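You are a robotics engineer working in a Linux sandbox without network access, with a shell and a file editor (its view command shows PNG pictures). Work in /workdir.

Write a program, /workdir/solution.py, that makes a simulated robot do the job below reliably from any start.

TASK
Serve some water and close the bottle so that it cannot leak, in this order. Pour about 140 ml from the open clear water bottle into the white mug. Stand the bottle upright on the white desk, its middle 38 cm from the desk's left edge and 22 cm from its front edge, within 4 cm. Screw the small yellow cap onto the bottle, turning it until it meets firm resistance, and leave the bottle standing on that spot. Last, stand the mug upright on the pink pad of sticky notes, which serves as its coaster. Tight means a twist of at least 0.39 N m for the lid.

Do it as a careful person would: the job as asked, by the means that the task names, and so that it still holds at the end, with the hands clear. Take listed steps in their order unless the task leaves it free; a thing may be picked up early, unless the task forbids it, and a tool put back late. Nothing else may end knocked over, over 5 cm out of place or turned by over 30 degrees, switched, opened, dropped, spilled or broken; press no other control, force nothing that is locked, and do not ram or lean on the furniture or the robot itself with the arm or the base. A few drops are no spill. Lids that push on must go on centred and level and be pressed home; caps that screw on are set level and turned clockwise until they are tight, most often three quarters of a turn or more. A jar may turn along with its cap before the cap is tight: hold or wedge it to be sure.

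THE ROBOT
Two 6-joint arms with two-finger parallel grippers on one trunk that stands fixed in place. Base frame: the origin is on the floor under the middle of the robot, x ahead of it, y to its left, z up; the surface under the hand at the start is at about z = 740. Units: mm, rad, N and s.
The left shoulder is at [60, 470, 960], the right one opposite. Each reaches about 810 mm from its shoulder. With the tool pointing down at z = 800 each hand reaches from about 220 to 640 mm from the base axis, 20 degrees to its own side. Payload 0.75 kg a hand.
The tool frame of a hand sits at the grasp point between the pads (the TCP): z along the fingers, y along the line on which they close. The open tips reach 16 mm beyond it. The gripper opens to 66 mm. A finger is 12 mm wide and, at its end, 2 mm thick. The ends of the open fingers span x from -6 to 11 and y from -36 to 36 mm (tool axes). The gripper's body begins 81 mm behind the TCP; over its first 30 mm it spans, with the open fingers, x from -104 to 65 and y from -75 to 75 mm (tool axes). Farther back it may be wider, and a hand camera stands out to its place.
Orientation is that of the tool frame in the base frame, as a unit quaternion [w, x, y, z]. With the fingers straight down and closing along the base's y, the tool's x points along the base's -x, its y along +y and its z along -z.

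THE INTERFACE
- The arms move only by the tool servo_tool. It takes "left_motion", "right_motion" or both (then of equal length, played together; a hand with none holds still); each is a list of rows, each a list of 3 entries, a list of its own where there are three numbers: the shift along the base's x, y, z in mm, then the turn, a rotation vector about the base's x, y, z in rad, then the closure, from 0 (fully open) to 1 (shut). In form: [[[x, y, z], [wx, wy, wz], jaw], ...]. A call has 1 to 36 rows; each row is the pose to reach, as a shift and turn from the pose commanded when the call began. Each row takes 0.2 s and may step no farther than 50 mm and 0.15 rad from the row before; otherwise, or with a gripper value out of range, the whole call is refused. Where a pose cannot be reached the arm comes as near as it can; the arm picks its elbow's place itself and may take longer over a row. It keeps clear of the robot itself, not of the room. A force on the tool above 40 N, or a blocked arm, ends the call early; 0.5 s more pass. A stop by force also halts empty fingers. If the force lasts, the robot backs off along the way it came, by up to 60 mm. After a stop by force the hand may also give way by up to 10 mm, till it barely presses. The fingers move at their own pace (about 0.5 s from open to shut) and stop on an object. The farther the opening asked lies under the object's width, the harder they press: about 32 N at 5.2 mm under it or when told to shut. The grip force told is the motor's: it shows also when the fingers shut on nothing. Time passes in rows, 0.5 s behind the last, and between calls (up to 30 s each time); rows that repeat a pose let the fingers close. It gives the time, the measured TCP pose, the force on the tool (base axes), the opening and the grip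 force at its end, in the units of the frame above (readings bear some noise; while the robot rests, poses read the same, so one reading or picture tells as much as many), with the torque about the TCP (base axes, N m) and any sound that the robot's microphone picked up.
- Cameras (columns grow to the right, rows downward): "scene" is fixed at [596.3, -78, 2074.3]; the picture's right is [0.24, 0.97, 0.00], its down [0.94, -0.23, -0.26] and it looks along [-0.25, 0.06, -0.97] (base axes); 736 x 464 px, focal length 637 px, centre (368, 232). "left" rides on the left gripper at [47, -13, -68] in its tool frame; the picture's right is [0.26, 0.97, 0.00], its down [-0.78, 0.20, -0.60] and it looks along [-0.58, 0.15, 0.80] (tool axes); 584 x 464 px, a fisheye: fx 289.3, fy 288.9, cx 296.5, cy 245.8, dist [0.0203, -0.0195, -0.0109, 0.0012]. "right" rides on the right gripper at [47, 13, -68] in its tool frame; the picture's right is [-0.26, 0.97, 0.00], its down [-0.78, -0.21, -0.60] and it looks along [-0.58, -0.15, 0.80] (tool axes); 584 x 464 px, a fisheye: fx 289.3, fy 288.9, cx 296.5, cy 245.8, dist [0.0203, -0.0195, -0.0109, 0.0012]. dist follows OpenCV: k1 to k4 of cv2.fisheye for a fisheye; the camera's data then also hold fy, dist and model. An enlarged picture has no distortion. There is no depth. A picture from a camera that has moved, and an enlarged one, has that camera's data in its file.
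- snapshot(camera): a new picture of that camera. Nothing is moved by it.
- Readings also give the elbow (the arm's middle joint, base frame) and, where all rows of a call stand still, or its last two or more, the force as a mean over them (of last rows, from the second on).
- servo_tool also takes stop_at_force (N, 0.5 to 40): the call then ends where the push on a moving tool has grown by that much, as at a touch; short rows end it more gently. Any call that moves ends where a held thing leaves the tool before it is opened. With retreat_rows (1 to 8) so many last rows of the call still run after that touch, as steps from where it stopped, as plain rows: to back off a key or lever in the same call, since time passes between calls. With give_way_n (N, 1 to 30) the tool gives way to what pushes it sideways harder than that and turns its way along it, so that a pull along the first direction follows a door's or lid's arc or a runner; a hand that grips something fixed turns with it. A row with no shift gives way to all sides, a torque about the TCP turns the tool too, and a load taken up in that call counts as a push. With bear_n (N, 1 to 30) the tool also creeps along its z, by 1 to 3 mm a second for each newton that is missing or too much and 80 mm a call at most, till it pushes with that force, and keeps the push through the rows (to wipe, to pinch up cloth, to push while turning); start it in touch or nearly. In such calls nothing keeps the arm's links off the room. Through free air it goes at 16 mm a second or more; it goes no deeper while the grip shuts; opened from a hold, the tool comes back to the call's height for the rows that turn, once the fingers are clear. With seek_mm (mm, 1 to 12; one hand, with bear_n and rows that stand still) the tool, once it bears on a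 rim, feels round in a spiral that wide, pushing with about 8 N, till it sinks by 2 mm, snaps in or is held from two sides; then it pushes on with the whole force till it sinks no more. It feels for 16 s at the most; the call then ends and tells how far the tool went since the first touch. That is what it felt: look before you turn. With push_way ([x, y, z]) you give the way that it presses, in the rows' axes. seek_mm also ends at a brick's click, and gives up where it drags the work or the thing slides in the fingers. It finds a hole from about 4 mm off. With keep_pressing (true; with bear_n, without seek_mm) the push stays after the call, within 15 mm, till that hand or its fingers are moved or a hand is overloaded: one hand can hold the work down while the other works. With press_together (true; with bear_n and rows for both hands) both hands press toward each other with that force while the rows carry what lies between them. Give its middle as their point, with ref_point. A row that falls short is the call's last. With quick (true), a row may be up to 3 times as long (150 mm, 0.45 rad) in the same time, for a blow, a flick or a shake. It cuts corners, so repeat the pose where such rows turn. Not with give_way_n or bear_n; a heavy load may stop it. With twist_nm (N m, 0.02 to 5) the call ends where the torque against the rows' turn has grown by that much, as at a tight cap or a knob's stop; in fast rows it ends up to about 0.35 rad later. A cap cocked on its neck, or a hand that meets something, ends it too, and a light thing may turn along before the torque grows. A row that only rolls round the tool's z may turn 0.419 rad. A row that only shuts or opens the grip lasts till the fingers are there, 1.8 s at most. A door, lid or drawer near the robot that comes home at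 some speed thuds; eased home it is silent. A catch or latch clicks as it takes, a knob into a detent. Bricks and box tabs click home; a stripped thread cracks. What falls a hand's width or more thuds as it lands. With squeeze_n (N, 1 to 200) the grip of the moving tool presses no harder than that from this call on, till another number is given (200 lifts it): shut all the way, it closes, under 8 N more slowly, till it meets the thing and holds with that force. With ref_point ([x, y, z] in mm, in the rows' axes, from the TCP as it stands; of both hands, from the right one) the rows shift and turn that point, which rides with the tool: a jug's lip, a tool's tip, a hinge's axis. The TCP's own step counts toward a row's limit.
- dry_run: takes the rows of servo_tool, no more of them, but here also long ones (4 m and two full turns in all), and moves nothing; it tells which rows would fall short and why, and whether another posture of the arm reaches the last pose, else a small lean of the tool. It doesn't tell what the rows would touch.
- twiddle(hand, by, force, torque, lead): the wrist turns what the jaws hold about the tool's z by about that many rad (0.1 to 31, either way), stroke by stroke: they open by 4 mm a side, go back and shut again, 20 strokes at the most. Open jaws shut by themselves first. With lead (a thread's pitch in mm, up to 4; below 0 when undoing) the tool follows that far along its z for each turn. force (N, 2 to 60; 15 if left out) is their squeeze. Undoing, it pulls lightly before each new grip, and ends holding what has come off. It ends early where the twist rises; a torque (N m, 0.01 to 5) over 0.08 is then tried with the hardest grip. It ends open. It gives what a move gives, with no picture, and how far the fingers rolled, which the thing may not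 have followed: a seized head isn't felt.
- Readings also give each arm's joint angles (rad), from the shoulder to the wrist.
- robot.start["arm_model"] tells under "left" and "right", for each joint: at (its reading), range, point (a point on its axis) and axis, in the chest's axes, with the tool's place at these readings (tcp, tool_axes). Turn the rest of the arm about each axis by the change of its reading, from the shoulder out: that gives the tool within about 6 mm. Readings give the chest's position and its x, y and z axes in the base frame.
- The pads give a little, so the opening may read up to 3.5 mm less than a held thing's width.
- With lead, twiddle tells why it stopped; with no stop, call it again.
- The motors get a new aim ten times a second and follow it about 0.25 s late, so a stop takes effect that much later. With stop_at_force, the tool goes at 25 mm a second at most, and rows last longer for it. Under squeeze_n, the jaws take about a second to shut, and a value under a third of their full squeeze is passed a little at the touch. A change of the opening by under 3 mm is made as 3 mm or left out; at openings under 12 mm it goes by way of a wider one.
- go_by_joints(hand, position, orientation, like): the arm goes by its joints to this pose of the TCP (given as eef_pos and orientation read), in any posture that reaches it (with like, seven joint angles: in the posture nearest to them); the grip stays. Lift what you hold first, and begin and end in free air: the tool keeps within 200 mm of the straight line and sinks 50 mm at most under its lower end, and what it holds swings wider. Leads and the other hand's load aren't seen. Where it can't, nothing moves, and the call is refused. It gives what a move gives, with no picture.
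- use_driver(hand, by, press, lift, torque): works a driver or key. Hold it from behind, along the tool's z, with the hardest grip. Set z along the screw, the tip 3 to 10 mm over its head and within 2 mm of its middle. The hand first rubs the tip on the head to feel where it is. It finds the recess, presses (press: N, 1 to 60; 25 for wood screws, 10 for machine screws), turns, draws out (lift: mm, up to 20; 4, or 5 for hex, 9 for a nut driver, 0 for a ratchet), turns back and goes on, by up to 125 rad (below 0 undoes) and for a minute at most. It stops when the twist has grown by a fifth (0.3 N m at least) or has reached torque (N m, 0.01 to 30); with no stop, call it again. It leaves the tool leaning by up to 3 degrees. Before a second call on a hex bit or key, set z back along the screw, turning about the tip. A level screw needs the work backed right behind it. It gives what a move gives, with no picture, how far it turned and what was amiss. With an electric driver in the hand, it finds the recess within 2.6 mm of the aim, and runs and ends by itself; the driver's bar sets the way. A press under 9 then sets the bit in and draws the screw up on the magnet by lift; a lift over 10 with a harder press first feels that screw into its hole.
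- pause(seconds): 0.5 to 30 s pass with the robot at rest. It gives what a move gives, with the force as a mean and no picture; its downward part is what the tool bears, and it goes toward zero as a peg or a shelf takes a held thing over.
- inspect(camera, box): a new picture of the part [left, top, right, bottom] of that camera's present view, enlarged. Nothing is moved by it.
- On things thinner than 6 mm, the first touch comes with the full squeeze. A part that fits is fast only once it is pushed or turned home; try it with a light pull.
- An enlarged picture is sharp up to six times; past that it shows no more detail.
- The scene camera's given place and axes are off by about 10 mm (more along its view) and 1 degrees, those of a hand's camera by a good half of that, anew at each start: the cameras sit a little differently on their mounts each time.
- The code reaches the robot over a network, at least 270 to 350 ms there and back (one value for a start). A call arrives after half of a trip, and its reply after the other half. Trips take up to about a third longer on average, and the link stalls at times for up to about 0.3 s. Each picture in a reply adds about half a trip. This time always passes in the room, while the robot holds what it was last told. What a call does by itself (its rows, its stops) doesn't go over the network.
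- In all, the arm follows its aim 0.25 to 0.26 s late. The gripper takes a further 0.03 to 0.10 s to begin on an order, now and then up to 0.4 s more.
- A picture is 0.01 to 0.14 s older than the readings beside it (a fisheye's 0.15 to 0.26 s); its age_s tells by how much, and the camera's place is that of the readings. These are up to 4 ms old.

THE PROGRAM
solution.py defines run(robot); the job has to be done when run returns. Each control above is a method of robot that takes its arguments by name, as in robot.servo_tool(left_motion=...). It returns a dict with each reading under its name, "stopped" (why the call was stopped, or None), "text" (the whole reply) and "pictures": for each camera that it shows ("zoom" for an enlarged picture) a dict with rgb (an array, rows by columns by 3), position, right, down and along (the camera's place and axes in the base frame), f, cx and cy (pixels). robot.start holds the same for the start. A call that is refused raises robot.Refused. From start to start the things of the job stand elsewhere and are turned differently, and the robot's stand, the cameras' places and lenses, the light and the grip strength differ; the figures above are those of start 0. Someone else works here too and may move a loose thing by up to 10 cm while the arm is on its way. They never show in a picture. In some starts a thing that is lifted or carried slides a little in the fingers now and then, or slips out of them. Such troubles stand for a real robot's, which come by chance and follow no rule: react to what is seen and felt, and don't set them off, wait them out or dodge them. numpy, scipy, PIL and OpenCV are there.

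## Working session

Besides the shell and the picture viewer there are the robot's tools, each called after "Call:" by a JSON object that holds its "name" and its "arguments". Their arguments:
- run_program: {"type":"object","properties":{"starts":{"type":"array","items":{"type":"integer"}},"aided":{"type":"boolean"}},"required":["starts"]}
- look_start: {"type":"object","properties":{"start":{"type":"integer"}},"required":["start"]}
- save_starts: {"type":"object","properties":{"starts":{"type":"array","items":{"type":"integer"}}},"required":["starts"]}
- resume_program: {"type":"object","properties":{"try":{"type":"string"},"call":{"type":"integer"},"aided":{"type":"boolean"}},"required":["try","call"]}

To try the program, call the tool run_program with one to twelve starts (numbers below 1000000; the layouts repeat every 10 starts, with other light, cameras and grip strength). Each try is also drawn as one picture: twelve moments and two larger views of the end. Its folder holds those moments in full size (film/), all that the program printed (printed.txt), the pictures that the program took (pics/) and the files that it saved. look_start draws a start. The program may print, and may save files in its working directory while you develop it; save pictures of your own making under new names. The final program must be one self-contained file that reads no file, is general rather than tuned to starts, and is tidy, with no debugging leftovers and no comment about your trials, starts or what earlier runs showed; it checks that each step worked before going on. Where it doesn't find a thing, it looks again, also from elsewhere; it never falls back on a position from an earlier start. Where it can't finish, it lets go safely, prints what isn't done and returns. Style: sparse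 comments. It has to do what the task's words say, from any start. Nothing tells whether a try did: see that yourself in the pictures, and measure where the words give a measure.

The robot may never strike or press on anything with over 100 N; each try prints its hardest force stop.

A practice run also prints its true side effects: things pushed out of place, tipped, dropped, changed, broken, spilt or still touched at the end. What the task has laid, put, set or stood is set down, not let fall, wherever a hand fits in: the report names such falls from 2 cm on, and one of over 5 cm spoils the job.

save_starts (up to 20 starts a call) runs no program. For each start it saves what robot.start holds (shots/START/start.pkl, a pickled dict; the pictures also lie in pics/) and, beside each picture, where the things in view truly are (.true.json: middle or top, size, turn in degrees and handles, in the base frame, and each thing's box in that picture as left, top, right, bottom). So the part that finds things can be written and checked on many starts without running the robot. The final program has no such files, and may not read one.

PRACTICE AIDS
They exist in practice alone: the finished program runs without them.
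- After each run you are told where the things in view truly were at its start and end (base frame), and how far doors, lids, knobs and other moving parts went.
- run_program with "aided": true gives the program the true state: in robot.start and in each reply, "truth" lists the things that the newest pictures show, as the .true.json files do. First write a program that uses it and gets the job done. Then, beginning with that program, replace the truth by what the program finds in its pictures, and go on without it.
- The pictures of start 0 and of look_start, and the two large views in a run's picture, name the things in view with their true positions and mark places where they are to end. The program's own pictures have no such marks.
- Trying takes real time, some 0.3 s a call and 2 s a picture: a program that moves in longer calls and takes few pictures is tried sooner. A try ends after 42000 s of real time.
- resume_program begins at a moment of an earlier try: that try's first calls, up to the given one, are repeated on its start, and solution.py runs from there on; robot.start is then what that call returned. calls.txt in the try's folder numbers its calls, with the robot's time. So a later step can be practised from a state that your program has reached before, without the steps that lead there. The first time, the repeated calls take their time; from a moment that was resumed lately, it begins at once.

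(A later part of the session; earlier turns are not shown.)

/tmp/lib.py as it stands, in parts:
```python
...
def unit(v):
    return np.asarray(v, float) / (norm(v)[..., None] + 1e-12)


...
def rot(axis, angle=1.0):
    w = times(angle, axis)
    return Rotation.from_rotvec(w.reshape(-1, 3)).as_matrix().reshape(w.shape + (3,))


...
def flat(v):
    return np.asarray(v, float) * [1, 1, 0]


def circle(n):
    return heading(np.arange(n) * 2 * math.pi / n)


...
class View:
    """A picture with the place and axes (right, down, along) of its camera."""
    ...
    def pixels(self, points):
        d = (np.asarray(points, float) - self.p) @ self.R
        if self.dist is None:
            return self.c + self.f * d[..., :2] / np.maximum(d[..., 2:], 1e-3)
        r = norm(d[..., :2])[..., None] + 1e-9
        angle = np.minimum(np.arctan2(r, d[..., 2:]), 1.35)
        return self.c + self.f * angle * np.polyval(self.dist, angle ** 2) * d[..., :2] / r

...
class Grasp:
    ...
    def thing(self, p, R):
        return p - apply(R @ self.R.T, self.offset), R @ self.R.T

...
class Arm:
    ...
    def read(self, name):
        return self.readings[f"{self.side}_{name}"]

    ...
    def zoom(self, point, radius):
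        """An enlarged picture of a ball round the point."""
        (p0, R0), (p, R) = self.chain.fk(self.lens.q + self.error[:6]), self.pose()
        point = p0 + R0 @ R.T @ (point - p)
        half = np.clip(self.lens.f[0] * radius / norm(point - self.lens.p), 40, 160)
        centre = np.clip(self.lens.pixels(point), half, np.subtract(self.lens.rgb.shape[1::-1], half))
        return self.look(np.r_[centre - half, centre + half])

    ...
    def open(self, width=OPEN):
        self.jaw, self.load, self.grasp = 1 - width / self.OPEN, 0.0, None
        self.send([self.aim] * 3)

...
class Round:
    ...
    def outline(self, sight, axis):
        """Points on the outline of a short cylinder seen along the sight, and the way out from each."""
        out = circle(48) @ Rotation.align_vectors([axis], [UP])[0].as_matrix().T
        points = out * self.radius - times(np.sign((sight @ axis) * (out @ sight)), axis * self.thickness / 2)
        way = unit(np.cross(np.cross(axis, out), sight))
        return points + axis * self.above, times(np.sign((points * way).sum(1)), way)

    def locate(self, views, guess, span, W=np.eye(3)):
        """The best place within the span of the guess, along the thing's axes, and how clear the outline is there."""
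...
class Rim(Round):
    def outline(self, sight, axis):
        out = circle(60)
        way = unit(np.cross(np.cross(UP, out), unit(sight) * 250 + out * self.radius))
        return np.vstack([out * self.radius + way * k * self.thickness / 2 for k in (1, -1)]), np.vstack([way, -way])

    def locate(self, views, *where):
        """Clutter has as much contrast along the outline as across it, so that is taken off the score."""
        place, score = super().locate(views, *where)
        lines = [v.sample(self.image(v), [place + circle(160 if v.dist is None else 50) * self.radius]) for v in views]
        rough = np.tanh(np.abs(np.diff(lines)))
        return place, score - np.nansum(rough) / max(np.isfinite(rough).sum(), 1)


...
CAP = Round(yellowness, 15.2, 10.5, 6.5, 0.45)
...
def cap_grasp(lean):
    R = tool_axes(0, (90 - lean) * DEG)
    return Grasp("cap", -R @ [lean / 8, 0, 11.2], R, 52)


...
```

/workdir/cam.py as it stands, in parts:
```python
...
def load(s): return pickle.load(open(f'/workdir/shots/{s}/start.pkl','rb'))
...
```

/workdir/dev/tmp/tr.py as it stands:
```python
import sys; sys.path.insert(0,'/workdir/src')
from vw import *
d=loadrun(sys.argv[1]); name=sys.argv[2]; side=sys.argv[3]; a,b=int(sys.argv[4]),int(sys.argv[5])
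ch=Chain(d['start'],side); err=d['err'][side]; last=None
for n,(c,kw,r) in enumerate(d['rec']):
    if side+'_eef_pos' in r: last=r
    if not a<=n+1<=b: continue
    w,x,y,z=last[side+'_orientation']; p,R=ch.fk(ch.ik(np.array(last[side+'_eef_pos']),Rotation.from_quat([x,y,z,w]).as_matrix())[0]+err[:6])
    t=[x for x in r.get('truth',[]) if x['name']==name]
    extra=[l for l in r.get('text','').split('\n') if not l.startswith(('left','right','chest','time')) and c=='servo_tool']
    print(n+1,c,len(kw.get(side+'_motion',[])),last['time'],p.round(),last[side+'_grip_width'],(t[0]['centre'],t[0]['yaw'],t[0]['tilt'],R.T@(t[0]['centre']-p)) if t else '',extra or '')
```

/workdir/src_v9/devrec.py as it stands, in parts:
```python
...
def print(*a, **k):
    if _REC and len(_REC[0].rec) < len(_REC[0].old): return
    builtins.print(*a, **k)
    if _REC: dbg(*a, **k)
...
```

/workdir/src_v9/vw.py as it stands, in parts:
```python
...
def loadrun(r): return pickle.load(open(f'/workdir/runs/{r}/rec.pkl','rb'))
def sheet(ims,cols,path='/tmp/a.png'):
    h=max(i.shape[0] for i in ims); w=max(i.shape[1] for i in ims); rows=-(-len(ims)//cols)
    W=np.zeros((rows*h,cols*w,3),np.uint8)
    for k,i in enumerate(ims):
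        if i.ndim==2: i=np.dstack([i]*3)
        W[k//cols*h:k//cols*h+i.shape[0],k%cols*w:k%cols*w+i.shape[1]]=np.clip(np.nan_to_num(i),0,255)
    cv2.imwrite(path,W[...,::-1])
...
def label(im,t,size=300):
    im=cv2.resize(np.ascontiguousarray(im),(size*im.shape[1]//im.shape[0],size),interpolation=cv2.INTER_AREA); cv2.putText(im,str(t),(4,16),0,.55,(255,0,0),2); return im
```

View /tmp/a.png

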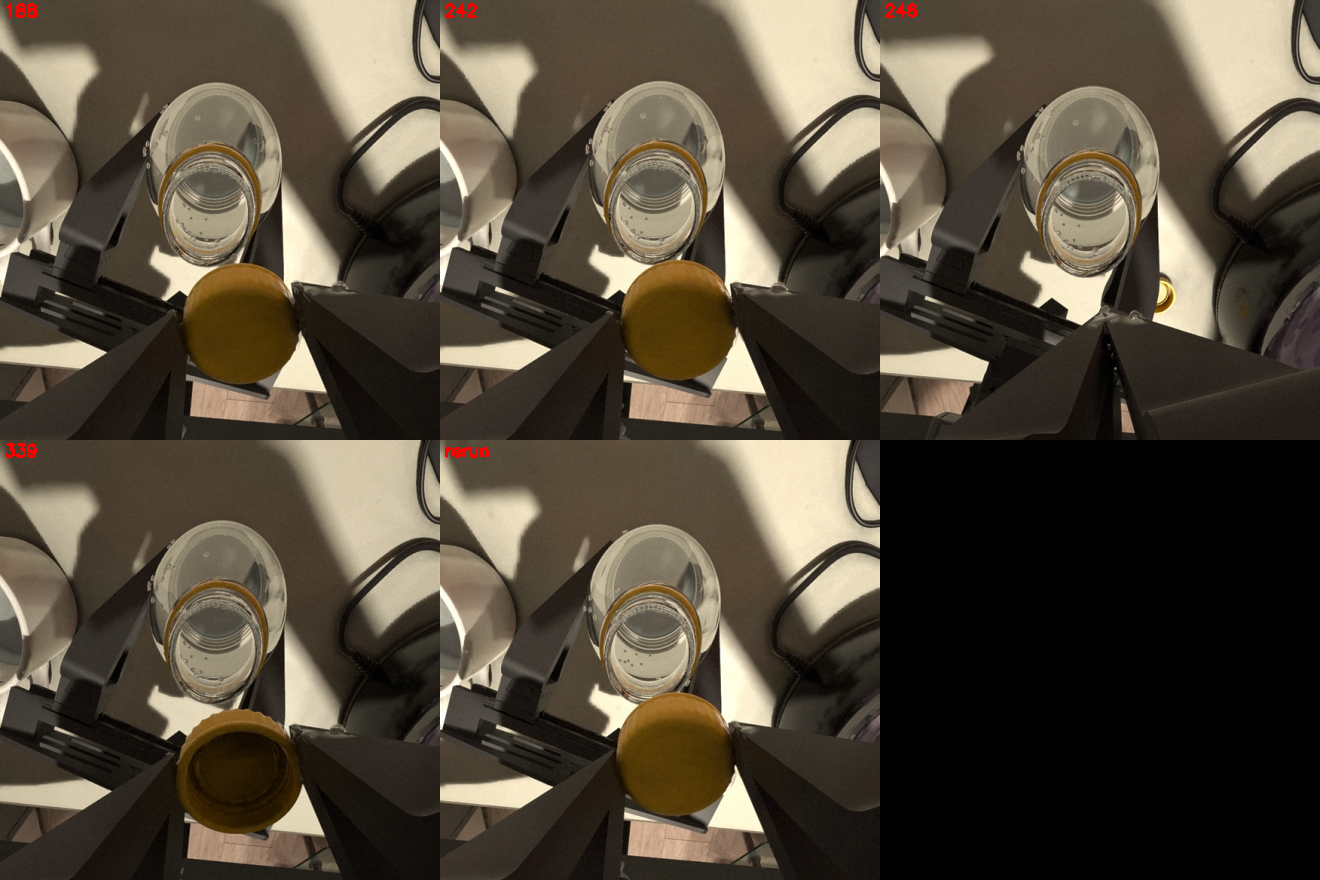

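```bash
cd /workdir; sed -n '200,222p' runs/041_start7351/calls.txt | awk '{printf "%s:%s:%s ", $1,$2,$4}'; head -3 runs/041_start7351/calls.txt; cat > solution.py <<'E'
def run(robot):
    s = robot.start
    print({k: s[k] for k in ("right_eef_pos", "right_orientation", "right_contact_force", "right_grip_width", "left_eef_pos", "stopped") if k in s})
    r = robot.snapshot(camera="left")
    for t in r["truth"]:
        if t["name"] in ("lid", "water bottle"):
            print({k: t[k] for k in ("name", "centre", "tilt", "yaw", "box") if k in t})
            if t["name"] == "lid":
                l, tp, rr, b = t["box"]; cx, cy = (l + rr) // 2, (tp + b) // 2
                robot.inspect(camera="left", box=[max(cx - 60, 0), max(cy - 60, 0), cx + 60, cy + 60])
    r = robot.snapshot(camera="scene")
    for t in r["truth"]:
        if t["name"] in ("lid", "water bottle"):
            print({k: t[k] for k in ("name", "centre", "tilt", "yaw", "box") if k in t})
        if t["name"] == "water bottle":
            l, tp, rr, b = t["box"]; cx = (l + rr) // 2
            robot.inspect(camera="scene", box=[cx - 40, tp - 40, cx + 40, tp + 40])
    robot.snapshot(camera="right")
E
python3 /tmp/tr.py 042_start7351 lid right 146 170 | cut -c1-150; python3 - <<'E'
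import sys; sys.path.insert(0,'/workdir/src')
from vw import *
d=loadrun('042_start7351')
print([t for t in d['rec'][161][2]['truth'] if t['name'] in('lid','water bottle')]); print(np.degrees(d['err']['right'][:9]),d['err']['right'][9:])
for n in (164,165): print(d['rec'][n][2]['right_eef_pos'])
E
```

```text
200:396.3:inspect 201:398.2:servo_tool 202:400.9:servo_tool 203:402.2:servo_tool 204:404.9:servo_tool 205:413.1:servo_tool 206:415.6:servo_tool 207:417.6:servo_tool 208:417.9:inspect 209:420.5:servo_tool 210:421.7:servo_tool 211:423.2:servo_tool 212:423.5:inspect 213:425.0:servo_tool 214:433.2:servo_tool 215:436.3:servo_tool 216:437.3:go_by_joints 217:438.6:servo_tool 218:440.6:servo_tool 219:443.7:servo_tool 220:448.9:servo_tool 221:450.0:go_by_joints 222:451.2:servo_tool 1 3.6 s servo_tool
2 4.6 s go_by_joints
3 8.5 s servo_tool
146 servo_tool 2 245.5 [ 299. -137.  759.] 52.1 ([300.0, -140.0, 746.0], -90.0, 0, array([ 2.65, -2.06, 13.25])) 
147 servo_tool 6 247.7 [ 299. -137.  759.] 30.5 ([299.0, -140.0, 747.0], -90.0, 0, array([ 2.85, -0.97, 12.25])) 
148 servo_tool 12 250.9 [ 300. -140.  899.] 30.5 ([302.0, -144.0, 886.0], -90.0, 0, array([ 3.12, -2.83, 12.91])) 
149 servo_tool 16 255.0 [ 331. -430. 1130.] 30.2 ([332.0, -433.0, 1116.0], -149.0, 1, array([-0.26, -2.7 , 14.22])) 
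150 servo_tool 0 259.7 [ 331. -431. 1131.] 30.2 ([332.0, -433.0, 1116.0], -150.0, 1, array([-0.42, -2.23, 14.51])) 
151 inspect 0 259.7 [ 331. -431. 1131.] 30.2 ([332.0, -433.0, 1116.0], -150.0, 1, array([-0.42, -2.23, 14.51])) 
152 servo_tool 0 262.5 [ 331. -431. 1131.] 30.2 ([332.0, -433.0, 1116.0], -149.0, 1, array([-0.42, -2.23, 14.51])) 
153 inspect 0 262.5 [ 331. -431. 1131.] 30.2 ([332.0, -433.0, 1116.0], -149.0, 1, array([-0.42, -2.23, 14.51])) 
154 servo_tool 0 264.8 [ 331. -431. 1131.] 30.2 ([332.0, -433.0, 1116.0], -149.0, 1, array([-0.42, -2.23, 14.51])) 
155 servo_tool 0 266.1 [ 331. -431. 1131.] 30.2 ([332.0, -433.0, 1116.0], -149.0, 1, array([-0.42, -2.23, 14.51])) 
156 servo_tool 0 268.7 [ 331. -431. 1131.] 30.2 ([332.0, -433.0, 1116.0], -149.0, 1, array([-0.42, -2.23, 14.51])) 
157 servo_tool 0 270.0 [ 331. -431. 1131.] 30.2 ([332.0, -433.0, 1116.0], -149.0, 1, array([-0.42, -2.23, 14.51])) 
158 servo_tool 0 272.2 [ 331. -431. 1131.] 30.2 ([332.0, -433.0, 1116.0], -149.0, 1, array([-0.42, -2.23, 14.51])) 
159 servo_tool 36 280.6 [ 412. -159. 1052.] 30.2 ([418.0, -162.0, 1036.0], 13.0, 4, array([ 5.62,  2.36, 16.49])) 
160 servo_tool 8 283.0 [ 395.  -96. 1025.] 30.2 ([402.0, -97.0, 1007.0], 47.0, 5, array([ 4.54,  4.43, 18.04])) 
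161 servo_tool 6 285.1 [396. -94. 985.] 30.2 ([402.0, -96.0, 967.0], 47.0, 1, array([ 4.6 ,  4.08, 17.74])) 
162 inspect 0 285.1 [396. -94. 985.] 30.2 ([402.0, -95.0, 967.0], 47.0, 1, array([ 4.98,  3.16, 17.74])) 
163 servo_tool 9 288.2 [418. -86. 988.] 30.2 ([424.0, -87.0, 970.0], 47.0, 1, array([ 5.03,  3.7 , 18.32])) 
164 servo_tool 2 289.5 [416. -86. 985.] 30.2 ([422.0, -88.0, 967.0], 47.0, 1, array([ 4.85,  4.24, 17.7 ])) 
165 servo_tool 2 290.7 [417. -85. 985.] 30.2 ([423.0, -87.0, 967.0], 47.0, 1, array([ 4.85,  4.23, 17.61])) 
166 servo_tool 8 293.2 [417. -86. 971.] 30.2 ([423.0, -88.0, 953.0], 47.0, 1, array([ 4.26,  4.37, 18.01])) 
167 servo_tool 6 295.2 [417. -86. 971.] 30.2 ([423.0, -87.0, 953.0], 47.0, 1, array([ 4.55,  3.53, 18.03])) 
168 servo_tool 16 301.2 [418. -82. 971.] 30.2 ([423.0, -86.0, 952.0], -13.0, 0, array([ 6.48,  0.21, 18.53])) 
169 servo_tool 15 305.1 [421. -81. 970.] 30.2 ([424.0, -86.0, 952.0], -73.0, 1, array([ 4.64, -3.28, 17.82])) 
170 servo_tool 15 309.3 [423. -83. 970.] 30.2 ([425.0, -86.0, 952.0], -133.0, 1, array([-0.37, -3.69, 18.02])) 
[{'name': 'water bottle', 'centre': [423.0, -86.0, 847.0], 'size': [64.0, 64.0, 213.0], 'yaw': -33.0, 'tilt': 0, 'foot_top_z': [740.0, 953.0]}, {'name': 'lid', 'centre': [402.0, -95.0, 967.0], 'size': [32.0, 32.0, 13.0], 'yaw': 47.0, 'tilt': 1, 'foot_top_z': [960.0, 973.0]}]
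[-0.03 -0.   -0.96  0.87  1.72  1.37 -0.29 -0.14  0.16] [-3.95 -4.92 -3.05]
[420.9, -84.9, 979.6]
[421.2, -85.7, 966.0]
```

```bash
cd /workdir; cat > solution.py <<'E'
import numpy as np
def run(robot):
    s = robot.start
    print({k: s[k] for k in ("right_eef_pos", "right_orientation", "right_contact_force", "right_grip_width", "left_eef_pos", "stopped") if k in s})
    for cam in ("right", "scene", "left"):
        r = robot.snapshot(camera=cam); P = r["pictures"][cam]
        T = {t["name"]: t for t in r["truth"] if t["name"] in ("lid", "water bottle")}
        if cam == "right": print(T); top = np.add(T["water bottle"]["centre"], [0, 0, 105]) if "water bottle" in T else np.array(T["lid"]["centre"], float)
        d = top - P["position"]; z = d @ P["along"]
        u, v = P["cx"] + P["f"] * (d @ P["right"]) / z, P["cy"] + P["f"] * (d @ P["down"]) / z; h = min(P["f"] * 45 / z, 120)
        try: robot.inspect(camera=cam, box=[int(max(u - h, 0)), int(max(v - h, 0)), int(u + h), int(max(v + h, 100))])
        except Exception as e: print(e)
E
```

```text
(no output)
```

Call:
{"name": "resume_program", "arguments": {"try": "041_start7351", "call": 165, "aided": true}}

```text
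start 7351: the program ran to its end; ended at 299 s after 6 calls; force stops 0; side effects: water bottle is still touched; water bottle/cap is still touched; picture: runs/043_start7351/film.png
truly, at the start (base frame, mm): water bottle middle [468.0, -136.0, 846.0], turned -86.0 degrees; mug middle [375.0, 53.0, 787.0], turned -170.0 degrees; sticky notes middle [305.0, 196.0, 745.0], turned 42.0 degrees; wax heater lid middle [346.0, -294.0, 847.0], turned -90.0 degrees; wax heater middle [346.0, -294.0, 783.0], turned -90.0 degrees; lid middle [300.0, -140.0, 746.0], turned -90.0 degrees; heater dial middle [312.0, -382.0, 786.0], turned to 0.0 degrees (shut 0.0, open 240.0); wax heater cord middle [431.0, -308.0, 747.0]; wax heater plug middle [507.0, -297.0, 760.0], turned -72.0 degrees
truly, at the end (base frame, mm): water bottle middle [422.0, -83.0, 847.0], turned -43.0 degrees; mug middle [375.0, 53.0, 787.0], turned -170.0 degrees; sticky notes middle [305.0, 196.0, 745.0], turned 42.0 degrees; lid middle [421.0, -82.0, 960.0], turned 47.0 degrees; screw middle [528.0, 55.0, 742.0], turned -83.0 degrees; screw middle [542.0, 51.0, 742.0], turned -100.0 degrees; screw middle [563.0, 48.0, 742.0], turned -95.0 degrees; screw middle [553.0, 60.0, 742.0], turned -88.0 degrees; wax heater lid middle [346.0, -294.0, 847.0], turned -90.0 degrees; wax pot middle [346.0, -294.0, 797.0], turned -90.0 degrees; screw middle [575.0, 57.0, 742.0], turned -80.0 degrees; screw middle [587.0, 45.0, 742.0], turned -70.0 degrees; wax heater middle [346.0, -294.0, 783.0], turned -90.0 degrees; wax heater cord middle [431.0, -308.0, 747.0]; wax heater plug middle [507.0, -297.0, 760.0], turned -72.0 degrees; mouse middle [608.0, -226.0, 761.0], turned -82.0 degrees
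truly, parts that move: heater dial turns from 0 (shut) to 240 (open) degrees: 0 at the start, 0 to 0 on the way, 0 at the end; carton flap turns from 0 (shut) to 170 (open) degrees: 26.9 at the start, 26.9 to 26.9 on the way, 26.9 at the end
{'right_eef_pos': [422.2, -79.8, 973.9], 'right_orientation': [-0.012, 0.979, 0.202, 0.019], 'right_contact_force': [16.4, 17.3, 11.3], 'right_grip_width': 30.2, 'left_eef_pos': [409.0, -90.7, 843.8], 'stopped': None}
{'water bottle': {'name': 'water bottle', 'centre': [422.0, -83.0, 847.0], 'size': [64.0, 64.0, 213.0], 'yaw': -43.0, 'tilt': 1, 'foot_top_z': [740.0, 954.0]}, 'lid': {'name': 'lid', 'centre': [421.0, -82.0, 960.0], 'size': [32.0, 32.0, 13.0], 'yaw': 47.0, 'tilt': 2, 'foot_top_z': [953.0, 967.0]}}
556 is not a number from 0 to 464
```

Call:
{"name": "resume_program", "arguments": {"try": "041_start7351", "call": 209, "aided": true}}

```text
start 7351: the program ran to its end; ended at 424 s after 6 calls; force stops 0; side effects: water bottle is still touched; water bottle/cap is still touched; picture: runs/044_start7351/film.png
truly, at the start (base frame, mm): water bottle middle [468.0, -136.0, 846.0], turned -86.0 degrees; mug middle [375.0, 53.0, 787.0], turned -170.0 degrees; sticky notes middle [305.0, 196.0, 745.0], turned 42.0 degrees; wax heater lid middle [346.0, -294.0, 847.0], turned -90.0 degrees; wax heater middle [346.0, -294.0, 783.0], turned -90.0 degrees; lid middle [300.0, -140.0, 746.0], turned -90.0 degrees; heater dial middle [312.0, -382.0, 786.0], turned to 0.0 degrees (shut 0.0, open 240.0); wax heater cord middle [431.0, -308.0, 747.0]; wax heater plug middle [507.0, -297.0, 760.0], turned -72.0 degrees
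truly, at the end (base frame, mm): water bottle middle [421.0, -84.0, 847.0], turned -44.0 degrees; mug middle [375.0, 53.0, 787.0], turned -170.0 degrees; sticky notes middle [305.0, 196.0, 745.0], turned 42.0 degrees; lid middle [422.0, -86.0, 973.0], turned 49.0 degrees; screw middle [528.0, 55.0, 742.0], turned -83.0 degrees; screw middle [542.0, 51.0, 742.0], turned -100.0 degrees; screw middle [563.0, 48.0, 742.0], turned -95.0 degrees; screw middle [553.0, 60.0, 742.0], turned -88.0 degrees; wax heater lid middle [346.0, -294.0, 847.0], turned -90.0 degrees; wax pot middle [346.0, -294.0, 797.0], turned -90.0 degrees; screw middle [575.0, 57.0, 742.0], turned -80.0 degrees; wax heater middle [346.0, -294.0, 783.0], turned -90.0 degrees; screw middle [587.0, 45.0, 742.0], turned -70.0 degrees; wax heater cord middle [431.0, -308.0, 747.0]; wax heater plug middle [507.0, -297.0, 760.0], turned -72.0 degrees; mouse middle [608.0, -226.0, 761.0], turned -82.0 degrees
truly, parts that move: heater dial turns from 0 (shut) to 240 (open) degrees: 0 at the start, 0 to 0 on the way, 0 at the end
{'right_eef_pos': [423.1, -82.5, 983.4], 'right_orientation': [-0.001, 0.979, 0.204, 0.011], 'right_contact_force': [17.2, 18.8, 6.6], 'right_grip_width': 30.2, 'left_eef_pos': [409.1, -91.7, 841.7], 'stopped': None}
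{'water bottle': {'name': 'water bottle', 'centre': [421.0, -84.0, 847.0], 'size': [64.0, 64.0, 213.0], 'yaw': -44.0, 'tilt': 0, 'foot_top_z': [740.0, 953.0]}, 'lid': {'name': 'lid', 'centre': [422.0, -86.0, 973.0], 'size': [32.0, 32.0, 13.0], 'yaw': 49.0, 'tilt': 1, 'foot_top_z': [966.0, 980.0]}}
567 is not a number from 0 to 464
```

```bash
cd /workdir; head -5 solution.py; sed -i 's/^    s = robot.start$/    s = robot.start; print([l for l in s["text"].split("\\n") if not l.startswith(("left", "right", "chest", "time"))])/' solution.py; ls runs | tail -4; ls runs/043_start7351/pics
```

```text
import numpy as np
def run(robot):
    s = robot.start
    print({k: s[k] for k in ("right_eef_pos", "right_orientation", "right_contact_force", "right_grip_width", "left_eef_pos", "stopped") if k in s})
    for cam in ("right", "scene", "left"):
042_start41239
042_start7351
043_start7351
044_start7351
195_right.json
195_right.png
196_zoom.json
196_zoom.png
197_scene.json
197_scene.png
198_zoom.json
198_zoom.png
199_left.json
199_left.png
```

Call:
{"name": "resume_program", "arguments": {"try": "041_start7351", "call": 166, "aided": true}}

```text
start 7351: the program ran to its end; ended at 316 s after 6 calls; force stops 0; side effects: water bottle is still touched; water bottle/cap is still touched; picture: runs/045_start7351/film.png
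truly, at the start (base frame, mm): water bottle middle [468.0, -136.0, 846.0], turned -86.0 degrees; mug middle [375.0, 53.0, 787.0], turned -170.0 degrees; sticky notes middle [305.0, 196.0, 745.0], turned 42.0 degrees; wax heater lid middle [346.0, -294.0, 847.0], turned -90.0 degrees; wax heater middle [346.0, -294.0, 783.0], turned -90.0 degrees; lid middle [300.0, -140.0, 746.0], turned -90.0 degrees; heater dial middle [312.0, -382.0, 786.0], turned to 0.0 degrees (shut 0.0, open 240.0); wax heater cord middle [431.0, -308.0, 747.0]; wax heater plug middle [507.0, -297.0, 760.0], turned -72.0 degrees
truly, at the end (base frame, mm): water bottle middle [419.0, -85.0, 847.0], turned -45.0 degrees; mug middle [375.0, 53.0, 787.0], turned -170.0 degrees; sticky notes middle [305.0, 196.0, 745.0], turned 42.0 degrees; lid middle [420.0, -85.0, 953.0], turned 49.0 degrees; screw middle [528.0, 55.0, 742.0], turned -83.0 degrees; screw middle [542.0, 51.0, 742.0], turned -100.0 degrees; screw middle [563.0, 48.0, 742.0], turned -95.0 degrees; wax heater lid middle [346.0, -294.0, 847.0], turned -90.0 degrees; screw middle [553.0, 60.0, 742.0], turned -88.0 degrees; wax pot middle [346.0, -294.0, 797.0], turned -90.0 degrees; wax heater middle [346.0, -294.0, 783.0], turned -90.0 degrees; screw middle [575.0, 57.0, 742.0], turned -80.0 degrees; screw middle [587.0, 45.0, 742.0], turned -70.0 degrees; wax heater cord middle [431.0, -308.0, 747.0]; wax heater plug middle [507.0, -297.0, 760.0], turned -72.0 degrees; mouse middle [608.0, -226.0, 761.0], turned -82.0 degrees
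truly, parts that move: heater dial turns from 0 (shut) to 240 (open) degrees: 0 at the start, 0 to 0 on the way, 0 at the end
['the right tool went since the first touch: [-2.2, -2.2, -0.4]']
{'right_eef_pos': [420.3, -83.8, 970.9], 'right_orientation': [-0.025, 0.977, 0.21, 0.025], 'right_contact_force': [14.6, 24.2, 13.6], 'right_grip_width': 30.2, 'left_eef_pos': [407.5, -92.1, 843.5], 'stopped': None}
{'water bottle': {'name': 'water bottle', 'centre': [419.0, -85.0, 847.0], 'size': [64.0, 64.0, 213.0], 'yaw': -45.0, 'tilt': 1, 'foot_top_z': [740.0, 954.0]}, 'lid': {'name': 'lid', 'centre': [420.0, -85.0, 953.0], 'size': [32.0, 32.0, 13.0], 'yaw': 49.0, 'tilt': 1, 'foot_top_z': [947.0, 960.0]}}
559 is not a number from 0 to 464
```

Call:
{"name": "resume_program", "arguments": {"try": "041_start7351", "call": 210, "aided": true}}

```text
start 7351: the program ran to its end; ended at 426 s after 6 calls; force stops 0; side effects: water bottle is still touched; water bottle/cap is still touched; picture: runs/046_start7351/film.png
truly, at the start (base frame, mm): water bottle middle [468.0, -136.0, 846.0], turned -86.0 degrees; mug middle [375.0, 53.0, 787.0], turned -170.0 degrees; sticky notes middle [305.0, 196.0, 745.0], turned 42.0 degrees; wax heater lid middle [346.0, -294.0, 847.0], turned -90.0 degrees; wax heater middle [346.0, -294.0, 783.0], turned -90.0 degrees; lid middle [300.0, -140.0, 746.0], turned -90.0 degrees; heater dial middle [312.0, -382.0, 786.0], turned to 0.0 degrees (shut 0.0, open 240.0); wax heater cord middle [431.0, -308.0, 747.0]; wax heater plug middle [507.0, -297.0, 760.0], turned -72.0 degrees
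truly, at the end (base frame, mm): water bottle middle [421.0, -84.0, 847.0], turned -44.0 degrees; mug middle [375.0, 53.0, 787.0], turned -170.0 degrees; sticky notes middle [305.0, 196.0, 745.0], turned 42.0 degrees; lid middle [421.0, -86.0, 979.0], turned 49.0 degrees; screw middle [528.0, 55.0, 742.0], turned -83.0 degrees; screw middle [542.0, 51.0, 742.0], turned -100.0 degrees; screw middle [563.0, 48.0, 742.0], turned -95.0 degrees; screw middle [553.0, 60.0, 742.0], turned -88.0 degrees; wax heater lid middle [346.0, -294.0, 847.0], turned -90.0 degrees; wax pot middle [346.0, -294.0, 797.0], turned -90.0 degrees; screw middle [575.0, 57.0, 742.0], turned -80.0 degrees; wax heater middle [346.0, -294.0, 783.0], turned -90.0 degrees; screw middle [587.0, 45.0, 742.0], turned -70.0 degrees; wax heater cord middle [431.0, -308.0, 747.0]; wax heater plug middle [507.0, -297.0, 760.0], turned -72.0 degrees; mouse middle [608.0, -226.0, 761.0], turned -82.0 degrees
truly, parts that move: heater dial turns from 0 (shut) to 240 (open) degrees: 0 at the start, 0 to 0 on the way, 0 at the end
[]
{'right_eef_pos': [423.0, -82.6, 988.4], 'right_orientation': [-0.002, 0.979, 0.204, 0.012], 'right_contact_force': [-8.0, -9.1, -8.7], 'right_grip_width': 30.2, 'left_eef_pos': [409.1, -91.7, 841.7], 'stopped': None}
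{'water bottle': {'name': 'water bottle', 'centre': [421.0, -84.0, 847.0], 'size': [64.0, 64.0, 213.0], 'yaw': -44.0, 'tilt': 0, 'foot_top_z': [740.0, 953.0]}, 'lid': {'name': 'lid', 'centre': [421.0, -86.0, 979.0], 'size': [32.0, 32.0, 13.0], 'yaw': 49.0, 'tilt': 1, 'foot_top_z': [973.0, 986.0]}}
566 is not a number from 0 to 464
```

```bash
cd /workdir; python3 - <<'E'
import sys,glob; sys.path.insert(0,'/workdir/src')
from vw import *
ims=[]
for k in range(2):
  for r in ('043','045','044'):
    z=sorted(glob.glob(f'/workdir/runs/{r}_start7351/pics/*zoom.png'))
    if k==0:
        im=cv2.imread(glob.glob(f'/workdir/runs/{r}_start7351/pics/*right.png')[0])[...,::-1][110:330,190:410]
        im=cv2.resize(im,(440,440),interpolation=cv2.INTER_CUBIC)
    else: im=cv2.imread(z[1])[...,::-1]
    ims.append(label(im,r,440))
sheet(ims,3)
E
```

```text
(no output)
```

View /tmp/a.png

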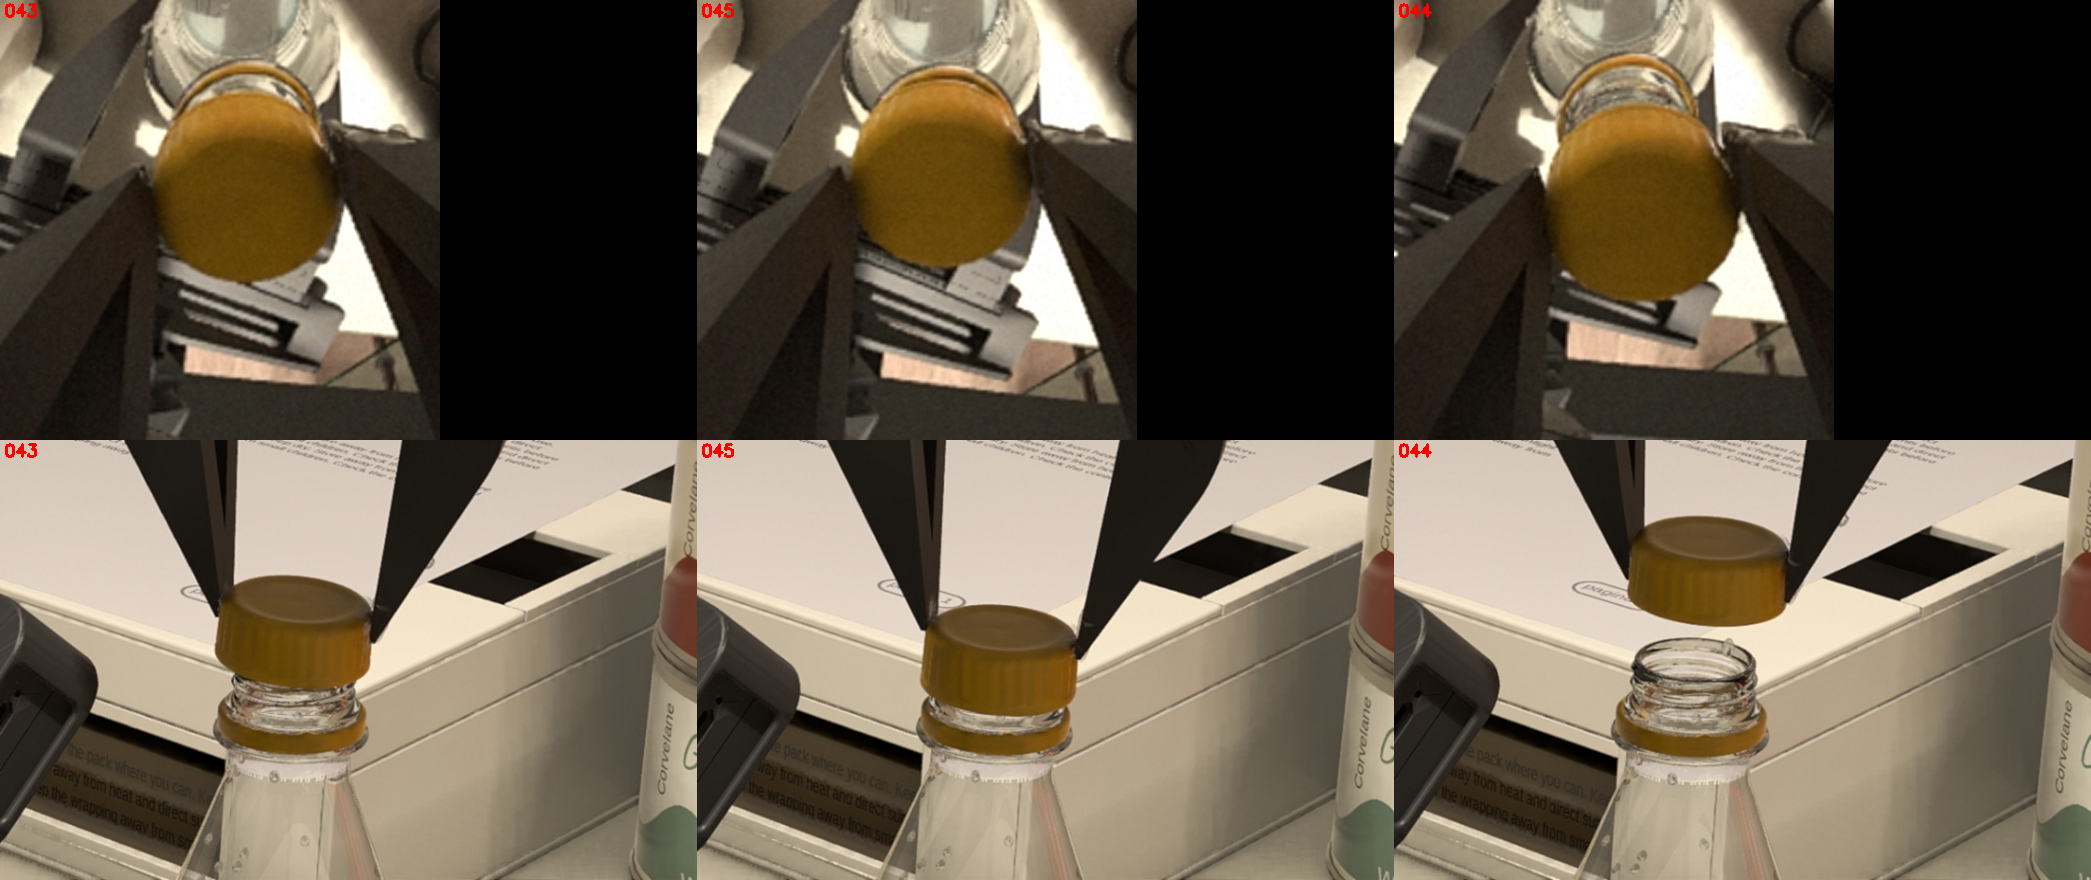

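```bash
cd /workdir; cat > /tmp/r4.py <<'E'
import sys,glob,re; sys.path.insert(0,'/workdir/src')
from vw import *
ims=[]
for r in ('044','046','043','045'):
    f=sorted(glob.glob(f'/workdir/runs/{r}_start7351/pics/*zoom.png'))[0]
    j=json.load(open(f[:-3]+'json')); j['rgb']=cv2.imread(f)[...,::-1].copy(); v=View(j)
    L=open(f'/workdir/runs/{r}_start7351/printed.txt').read().split('\n')
    s=eval([l for l in L if l.startswith("{'right_eef")][0]); T=eval([l for l in L if l.startswith("{'water")][0])
    w,x,y,z=s['right_orientation']; R=Rotation.from_quat([x,y,z,w]).as_matrix(); p=np.array(s['right_eef_pos'])
    cap,W=cap_grasp(0).thing(p,R)
    held,sc=CAP.locate([v],cap,(9,4,12),W)
    print(r,(held-cap)@W,round(sc,2),'true drop',p[2]-T['lid']['centre'][2], 'capz',held[2]-T['lid']['centre'][2])
    im=v.rgb.copy()
    for u in v.pixels(held+CAP.outline(held-v.p,W[:,2])[0]): cv2.circle(im,tuple(int(round(a)) for a in u),2,(0,0,255),-1)
    ims.append(label(im,r,350))
sheet(ims,4)
E
python3 /tmp/r4.py; cat runs/03[789]*/dbg.txt runs/042*/dbg.txt | grep -E "align|pressed|felt" | cut -c1-62 | paste - - | head -30
```

```text
044 [ 3.04  5.04 -8.8 ] 0.69 true drop 10.399999999999977 capz -9.649075855421984
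046 [ 2.96  4.88 -7.48] 0.68 true drop 9.399999999999977 capz -9.341639203963268
043 [-2.96  4.96 -7.2 ] 0.83 true drop 13.899999999999977 capz -4.435399049762509
045 [ -2.76   5.44 -11.52] 0.71 true drop 17.899999999999977 capz -4.808016550002549
[156] align [-1.32  0.24 -0.84] 0.9 [3.24 3.48 0.  ] 0.45	[162] pressed [-0.3  -0.21 -0.51] [11.1, 13.1, 17.4]
[161] align [ 1.4  -0.   -1.64] 0.84 [ 0.76 -1.76  0.  ] 0.46	[166] pressed [ 0.8   0.25 -1.14] [10.1, 10.4, 16.3]
[155] align [-4.52  0.24  3.68] 0.9 [2.84 2.36 0.  ] 0.43	[161] pressed [3.28 2.64 6.  ] [13.4, 11.9, 18.3]
[164] align [-1.6  -0.    1.84] 0.89 [1.24 2.68 0.  ] 0.42	[170] pressed [1.52 3.58 6.15] [14.7, 12.4, 18.6]
[171] felt [ 0.67 -0.24  0.05] stopped in row 2 (right hand): 	[151] align [ 0.4   0.84 -1.4 ] 0.9 [-1.24 -4.44  0.  ] 0.38
[157] pressed [ 0.91  0.42 -1.04] [10.3, 11.8, 16.8]	[172] align [-1.76  1.    1.6 ] 0.81 [ 9.76 -3.24  0.  ] 0.38
[178] pressed [ 0.39  0.45 -0.86] [14.1, 12.1, 17.7]	[154] align [-0.4  1.4  0.8] 0.82 [-2.56 -2.16  0.  ] 0.5
[160] pressed [-0.94  0.62  6.16] [16.4, 16.8, 11.7]	[161] felt [-3.23 -5.1  -0.3 ] stopped in row 2 (right hand): 
[160] align [ 4.04  1.16 -1.64] 0.81 [ 3.4  -1.76  0.  ] 0.44	[163] pressed [ 0.4  -1.67 -0.31] [20.4, 21.0, 6.6]
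[161] align [-3.8   0.24  3.64] 0.89 [5.76 0.32 0.  ] 0.42	[165] pressed [ 0.87  0.75 -0.66] [8.9, 8.7, 13.1]
[198] align [-1.64  1.24 -0.68] 0.82 [-6.56  3.04  0.  ] 0.12	[243] align [-0.76  1.   -1.8 ] 0.83 [-5.44  3.72  0.  ] 0.13
[287] align [ 0.    1.   -1.24] 0.8 [-6.76  0.4   0.  ] 0.13	[332] align [ 0.64  0.6  -3.64] 0.88 [-12.56  -6.56   0.  ] 0.
[377] align [ 0.16  1.   -4.16] 0.88 [-5.44  2.8   0.  ] 0.12	[302] align [ 0.24  1.   -8.08] 0.83 [ 2.4  -4.84  0.  ] 0.46
[307] pressed [1.09 1.48 2.75] [11.3, 11.3, 18.6]	[218] align [-4.4   1.08  5.4 ] 0.9 [6.44 0.24 0.  ] 0.42
[221] pressed [-0.07 -0.2  -0.19] [21.7, 19.1, 4.7]	[362] align [-0.4   0.16  0.56] 0.89 [-0.24 -2.24  0.  ] 0.45
[368] pressed [-0.33  0.85 -0.05] [10.8, 11.0, 17.7]	[295] align [ 1.56  0.24 -1.32] 0.86 [-2.84 -1.6   0.  ] 0.45
[300] pressed [ 0.09  0.01 -0.84] [12.4, 13.0, 18.2]	[196] align [-2.   0.6 -5. ] 0.83 [-1.16 -3.16  0.  ] 0.5
[199] pressed [-0.25 -0.73  1.88] [17.9, 19.0, 10.5]	[176] align [ 0.72  0.6  -1.96] 0.9 [-2.6  2.   0. ] 0.42
[182] pressed [ 0.   -0.05 -1.52] [12.9, 11.1, 17.9]	[195] align [ 0.24  1.   -1.88] 0.83 [-2.24  2.16  0.  ] 0.48
[199] pressed [ 0.35 -1.19  0.1 ] [17.2, 17.8, 4.6]	[173] align [ 1.4   0.44 -1.24] 0.82 [-1.   -3.84  0.  ] 0.43
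[179] pressed [ 0.11 -0.23 -1.14] [16.7, 17.8, 9.4]	[183] align [ 0.52 -0.16 -0.28] 0.87 [1.   4.24 0.  ] 0.46
[188] pressed [ 0.59  1.02 -0.93] [14.0, 10.2, 18.2]	[162] align [-2.4   0.76 -5.76] 0.86 [-0.16 -0.4   0.  ] 0.54
[166] pressed [ 0.42 -0.9   0.35] [19.8, 20.8, 7.4]	
```

```bash
cd /workdir; python3 - <<'E'
s=open('/tmp/r4.py').read()
s=s.replace("    cap,W=cap_grasp","    v.p=v.p+R@err[9:]; v.R=R@rot(err[6:9])@R.T@v.R\n    cap,W=cap_grasp").replace("ims=[]","ims=[]; err=loadrun('042_start7351')['err']['right']")
s=s.replace("    im=v.rgb.copy()","    for sp in((0,2,12),(1.5,2,12)): h2,s2=CAP.locate([v],cap+W@[-1.5,.7,0],sp,W); print('    ',(h2-cap)@W,round(s2,2))\n    im=v.rgb.copy()")
open('/tmp/r4.py','w').write(s)
E
python3 /tmp/r4.py
```

```text
044 [ 1.84  0.6  -0.84] 0.84 true drop 10.399999999999977 capz -1.6759184505973508
     [-1.5   0.86  3.24] 0.54
     [1.18 0.5  0.2 ] 0.83
046 [1.64 0.6  0.96] 0.84 true drop 9.399999999999977 capz -0.8762452097321329
     [-1.5   2.7   5.44] 0.54
     [1.5  0.62 1.2 ] 0.84
043 [ 0.52  1.08 -3.16] 0.83 true drop 13.899999999999977 capz -0.4844541135283862
     [-1.5   1.54 -0.56] 0.61
     [ 0.94  0.46 -3.4 ] 0.83
045 [-1.44  2.16 -4.72] 0.79 true drop 17.899999999999977 capz 2.0224331344093116
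     [-1.5   2.14 -4.72] 0.79
     [-1.46  2.1  -4.88] 0.79
```

View /tmp/a.png

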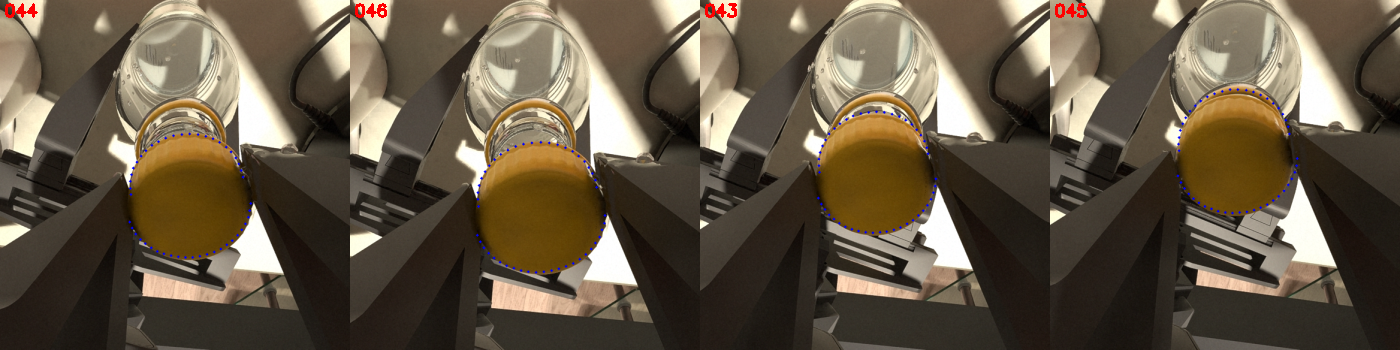

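```bash
cd /workdir; python3 - <<'E'
s=open('/tmp/r4.py').read()
s=s.replace("ims=[];","""class Far(Round):
    def outline(self, sight, axis):
        points, way = super().outline(sight, axis)
        far = unit(flat(points)) @ unit(flat(sight)) > -0.3
        return points[far], way[far]
FAR=Far(yellowness, 15.2, 10.5, 6.5, 0.45)
ims=[];""",1)
s=s.replace("for sp in((0,2,12),(1.5,2,12)): h2,s2=CAP.locate([v],cap+W@[-1.5,.7,0],sp,W)","for sh in(CAP,FAR): h2,s2=sh.locate([v],cap+W@[1.7,.6,0],(0,1.5,10),W)")
open('/tmp/r4.py','w').write(s)
E
python3 /tmp/r4.py; cat > /tmp/r5.py <<'E'
import sys,glob,re; sys.path.insert(0,'/workdir/src')
from vw import *
ims=[label(cv2.imread(f'/workdir/runs/041_start7351/pics/{n}_zoom.png')[...,::-1],n,330) for n in (163,166,294,297,315,318,320,393,395,448,458,469)]
sheet(ims,4)
E
python3 /tmp/r5.py
```

```text
044 [ 1.84  0.6  -0.84] 0.84 true drop 10.399999999999977 capz -1.6759184505973508
     [ 1.7   0.6  -0.64] 0.84
     [1.7 0.6 0. ] 0.89
046 [1.64 0.6  0.96] 0.84 true drop 9.399999999999977 capz -0.8762452097321329
     [1.7  0.44 0.84] 0.84
     [1.7 0.6 1. ] 0.9
043 [ 0.52  1.08 -3.16] 0.83 true drop 13.899999999999977 capz -0.4844541135283862
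     [ 1.7   0.44 -4.76] 0.82
     [ 1.7   0.44 -4.56] 0.94
045 [-1.44  2.16 -4.72] 0.79 true drop 17.899999999999977 capz 2.0224331344093116
     [ 1.7  1.  -9. ] 0.7
     [ 1.7   0.8  -8.56] 0.9
```

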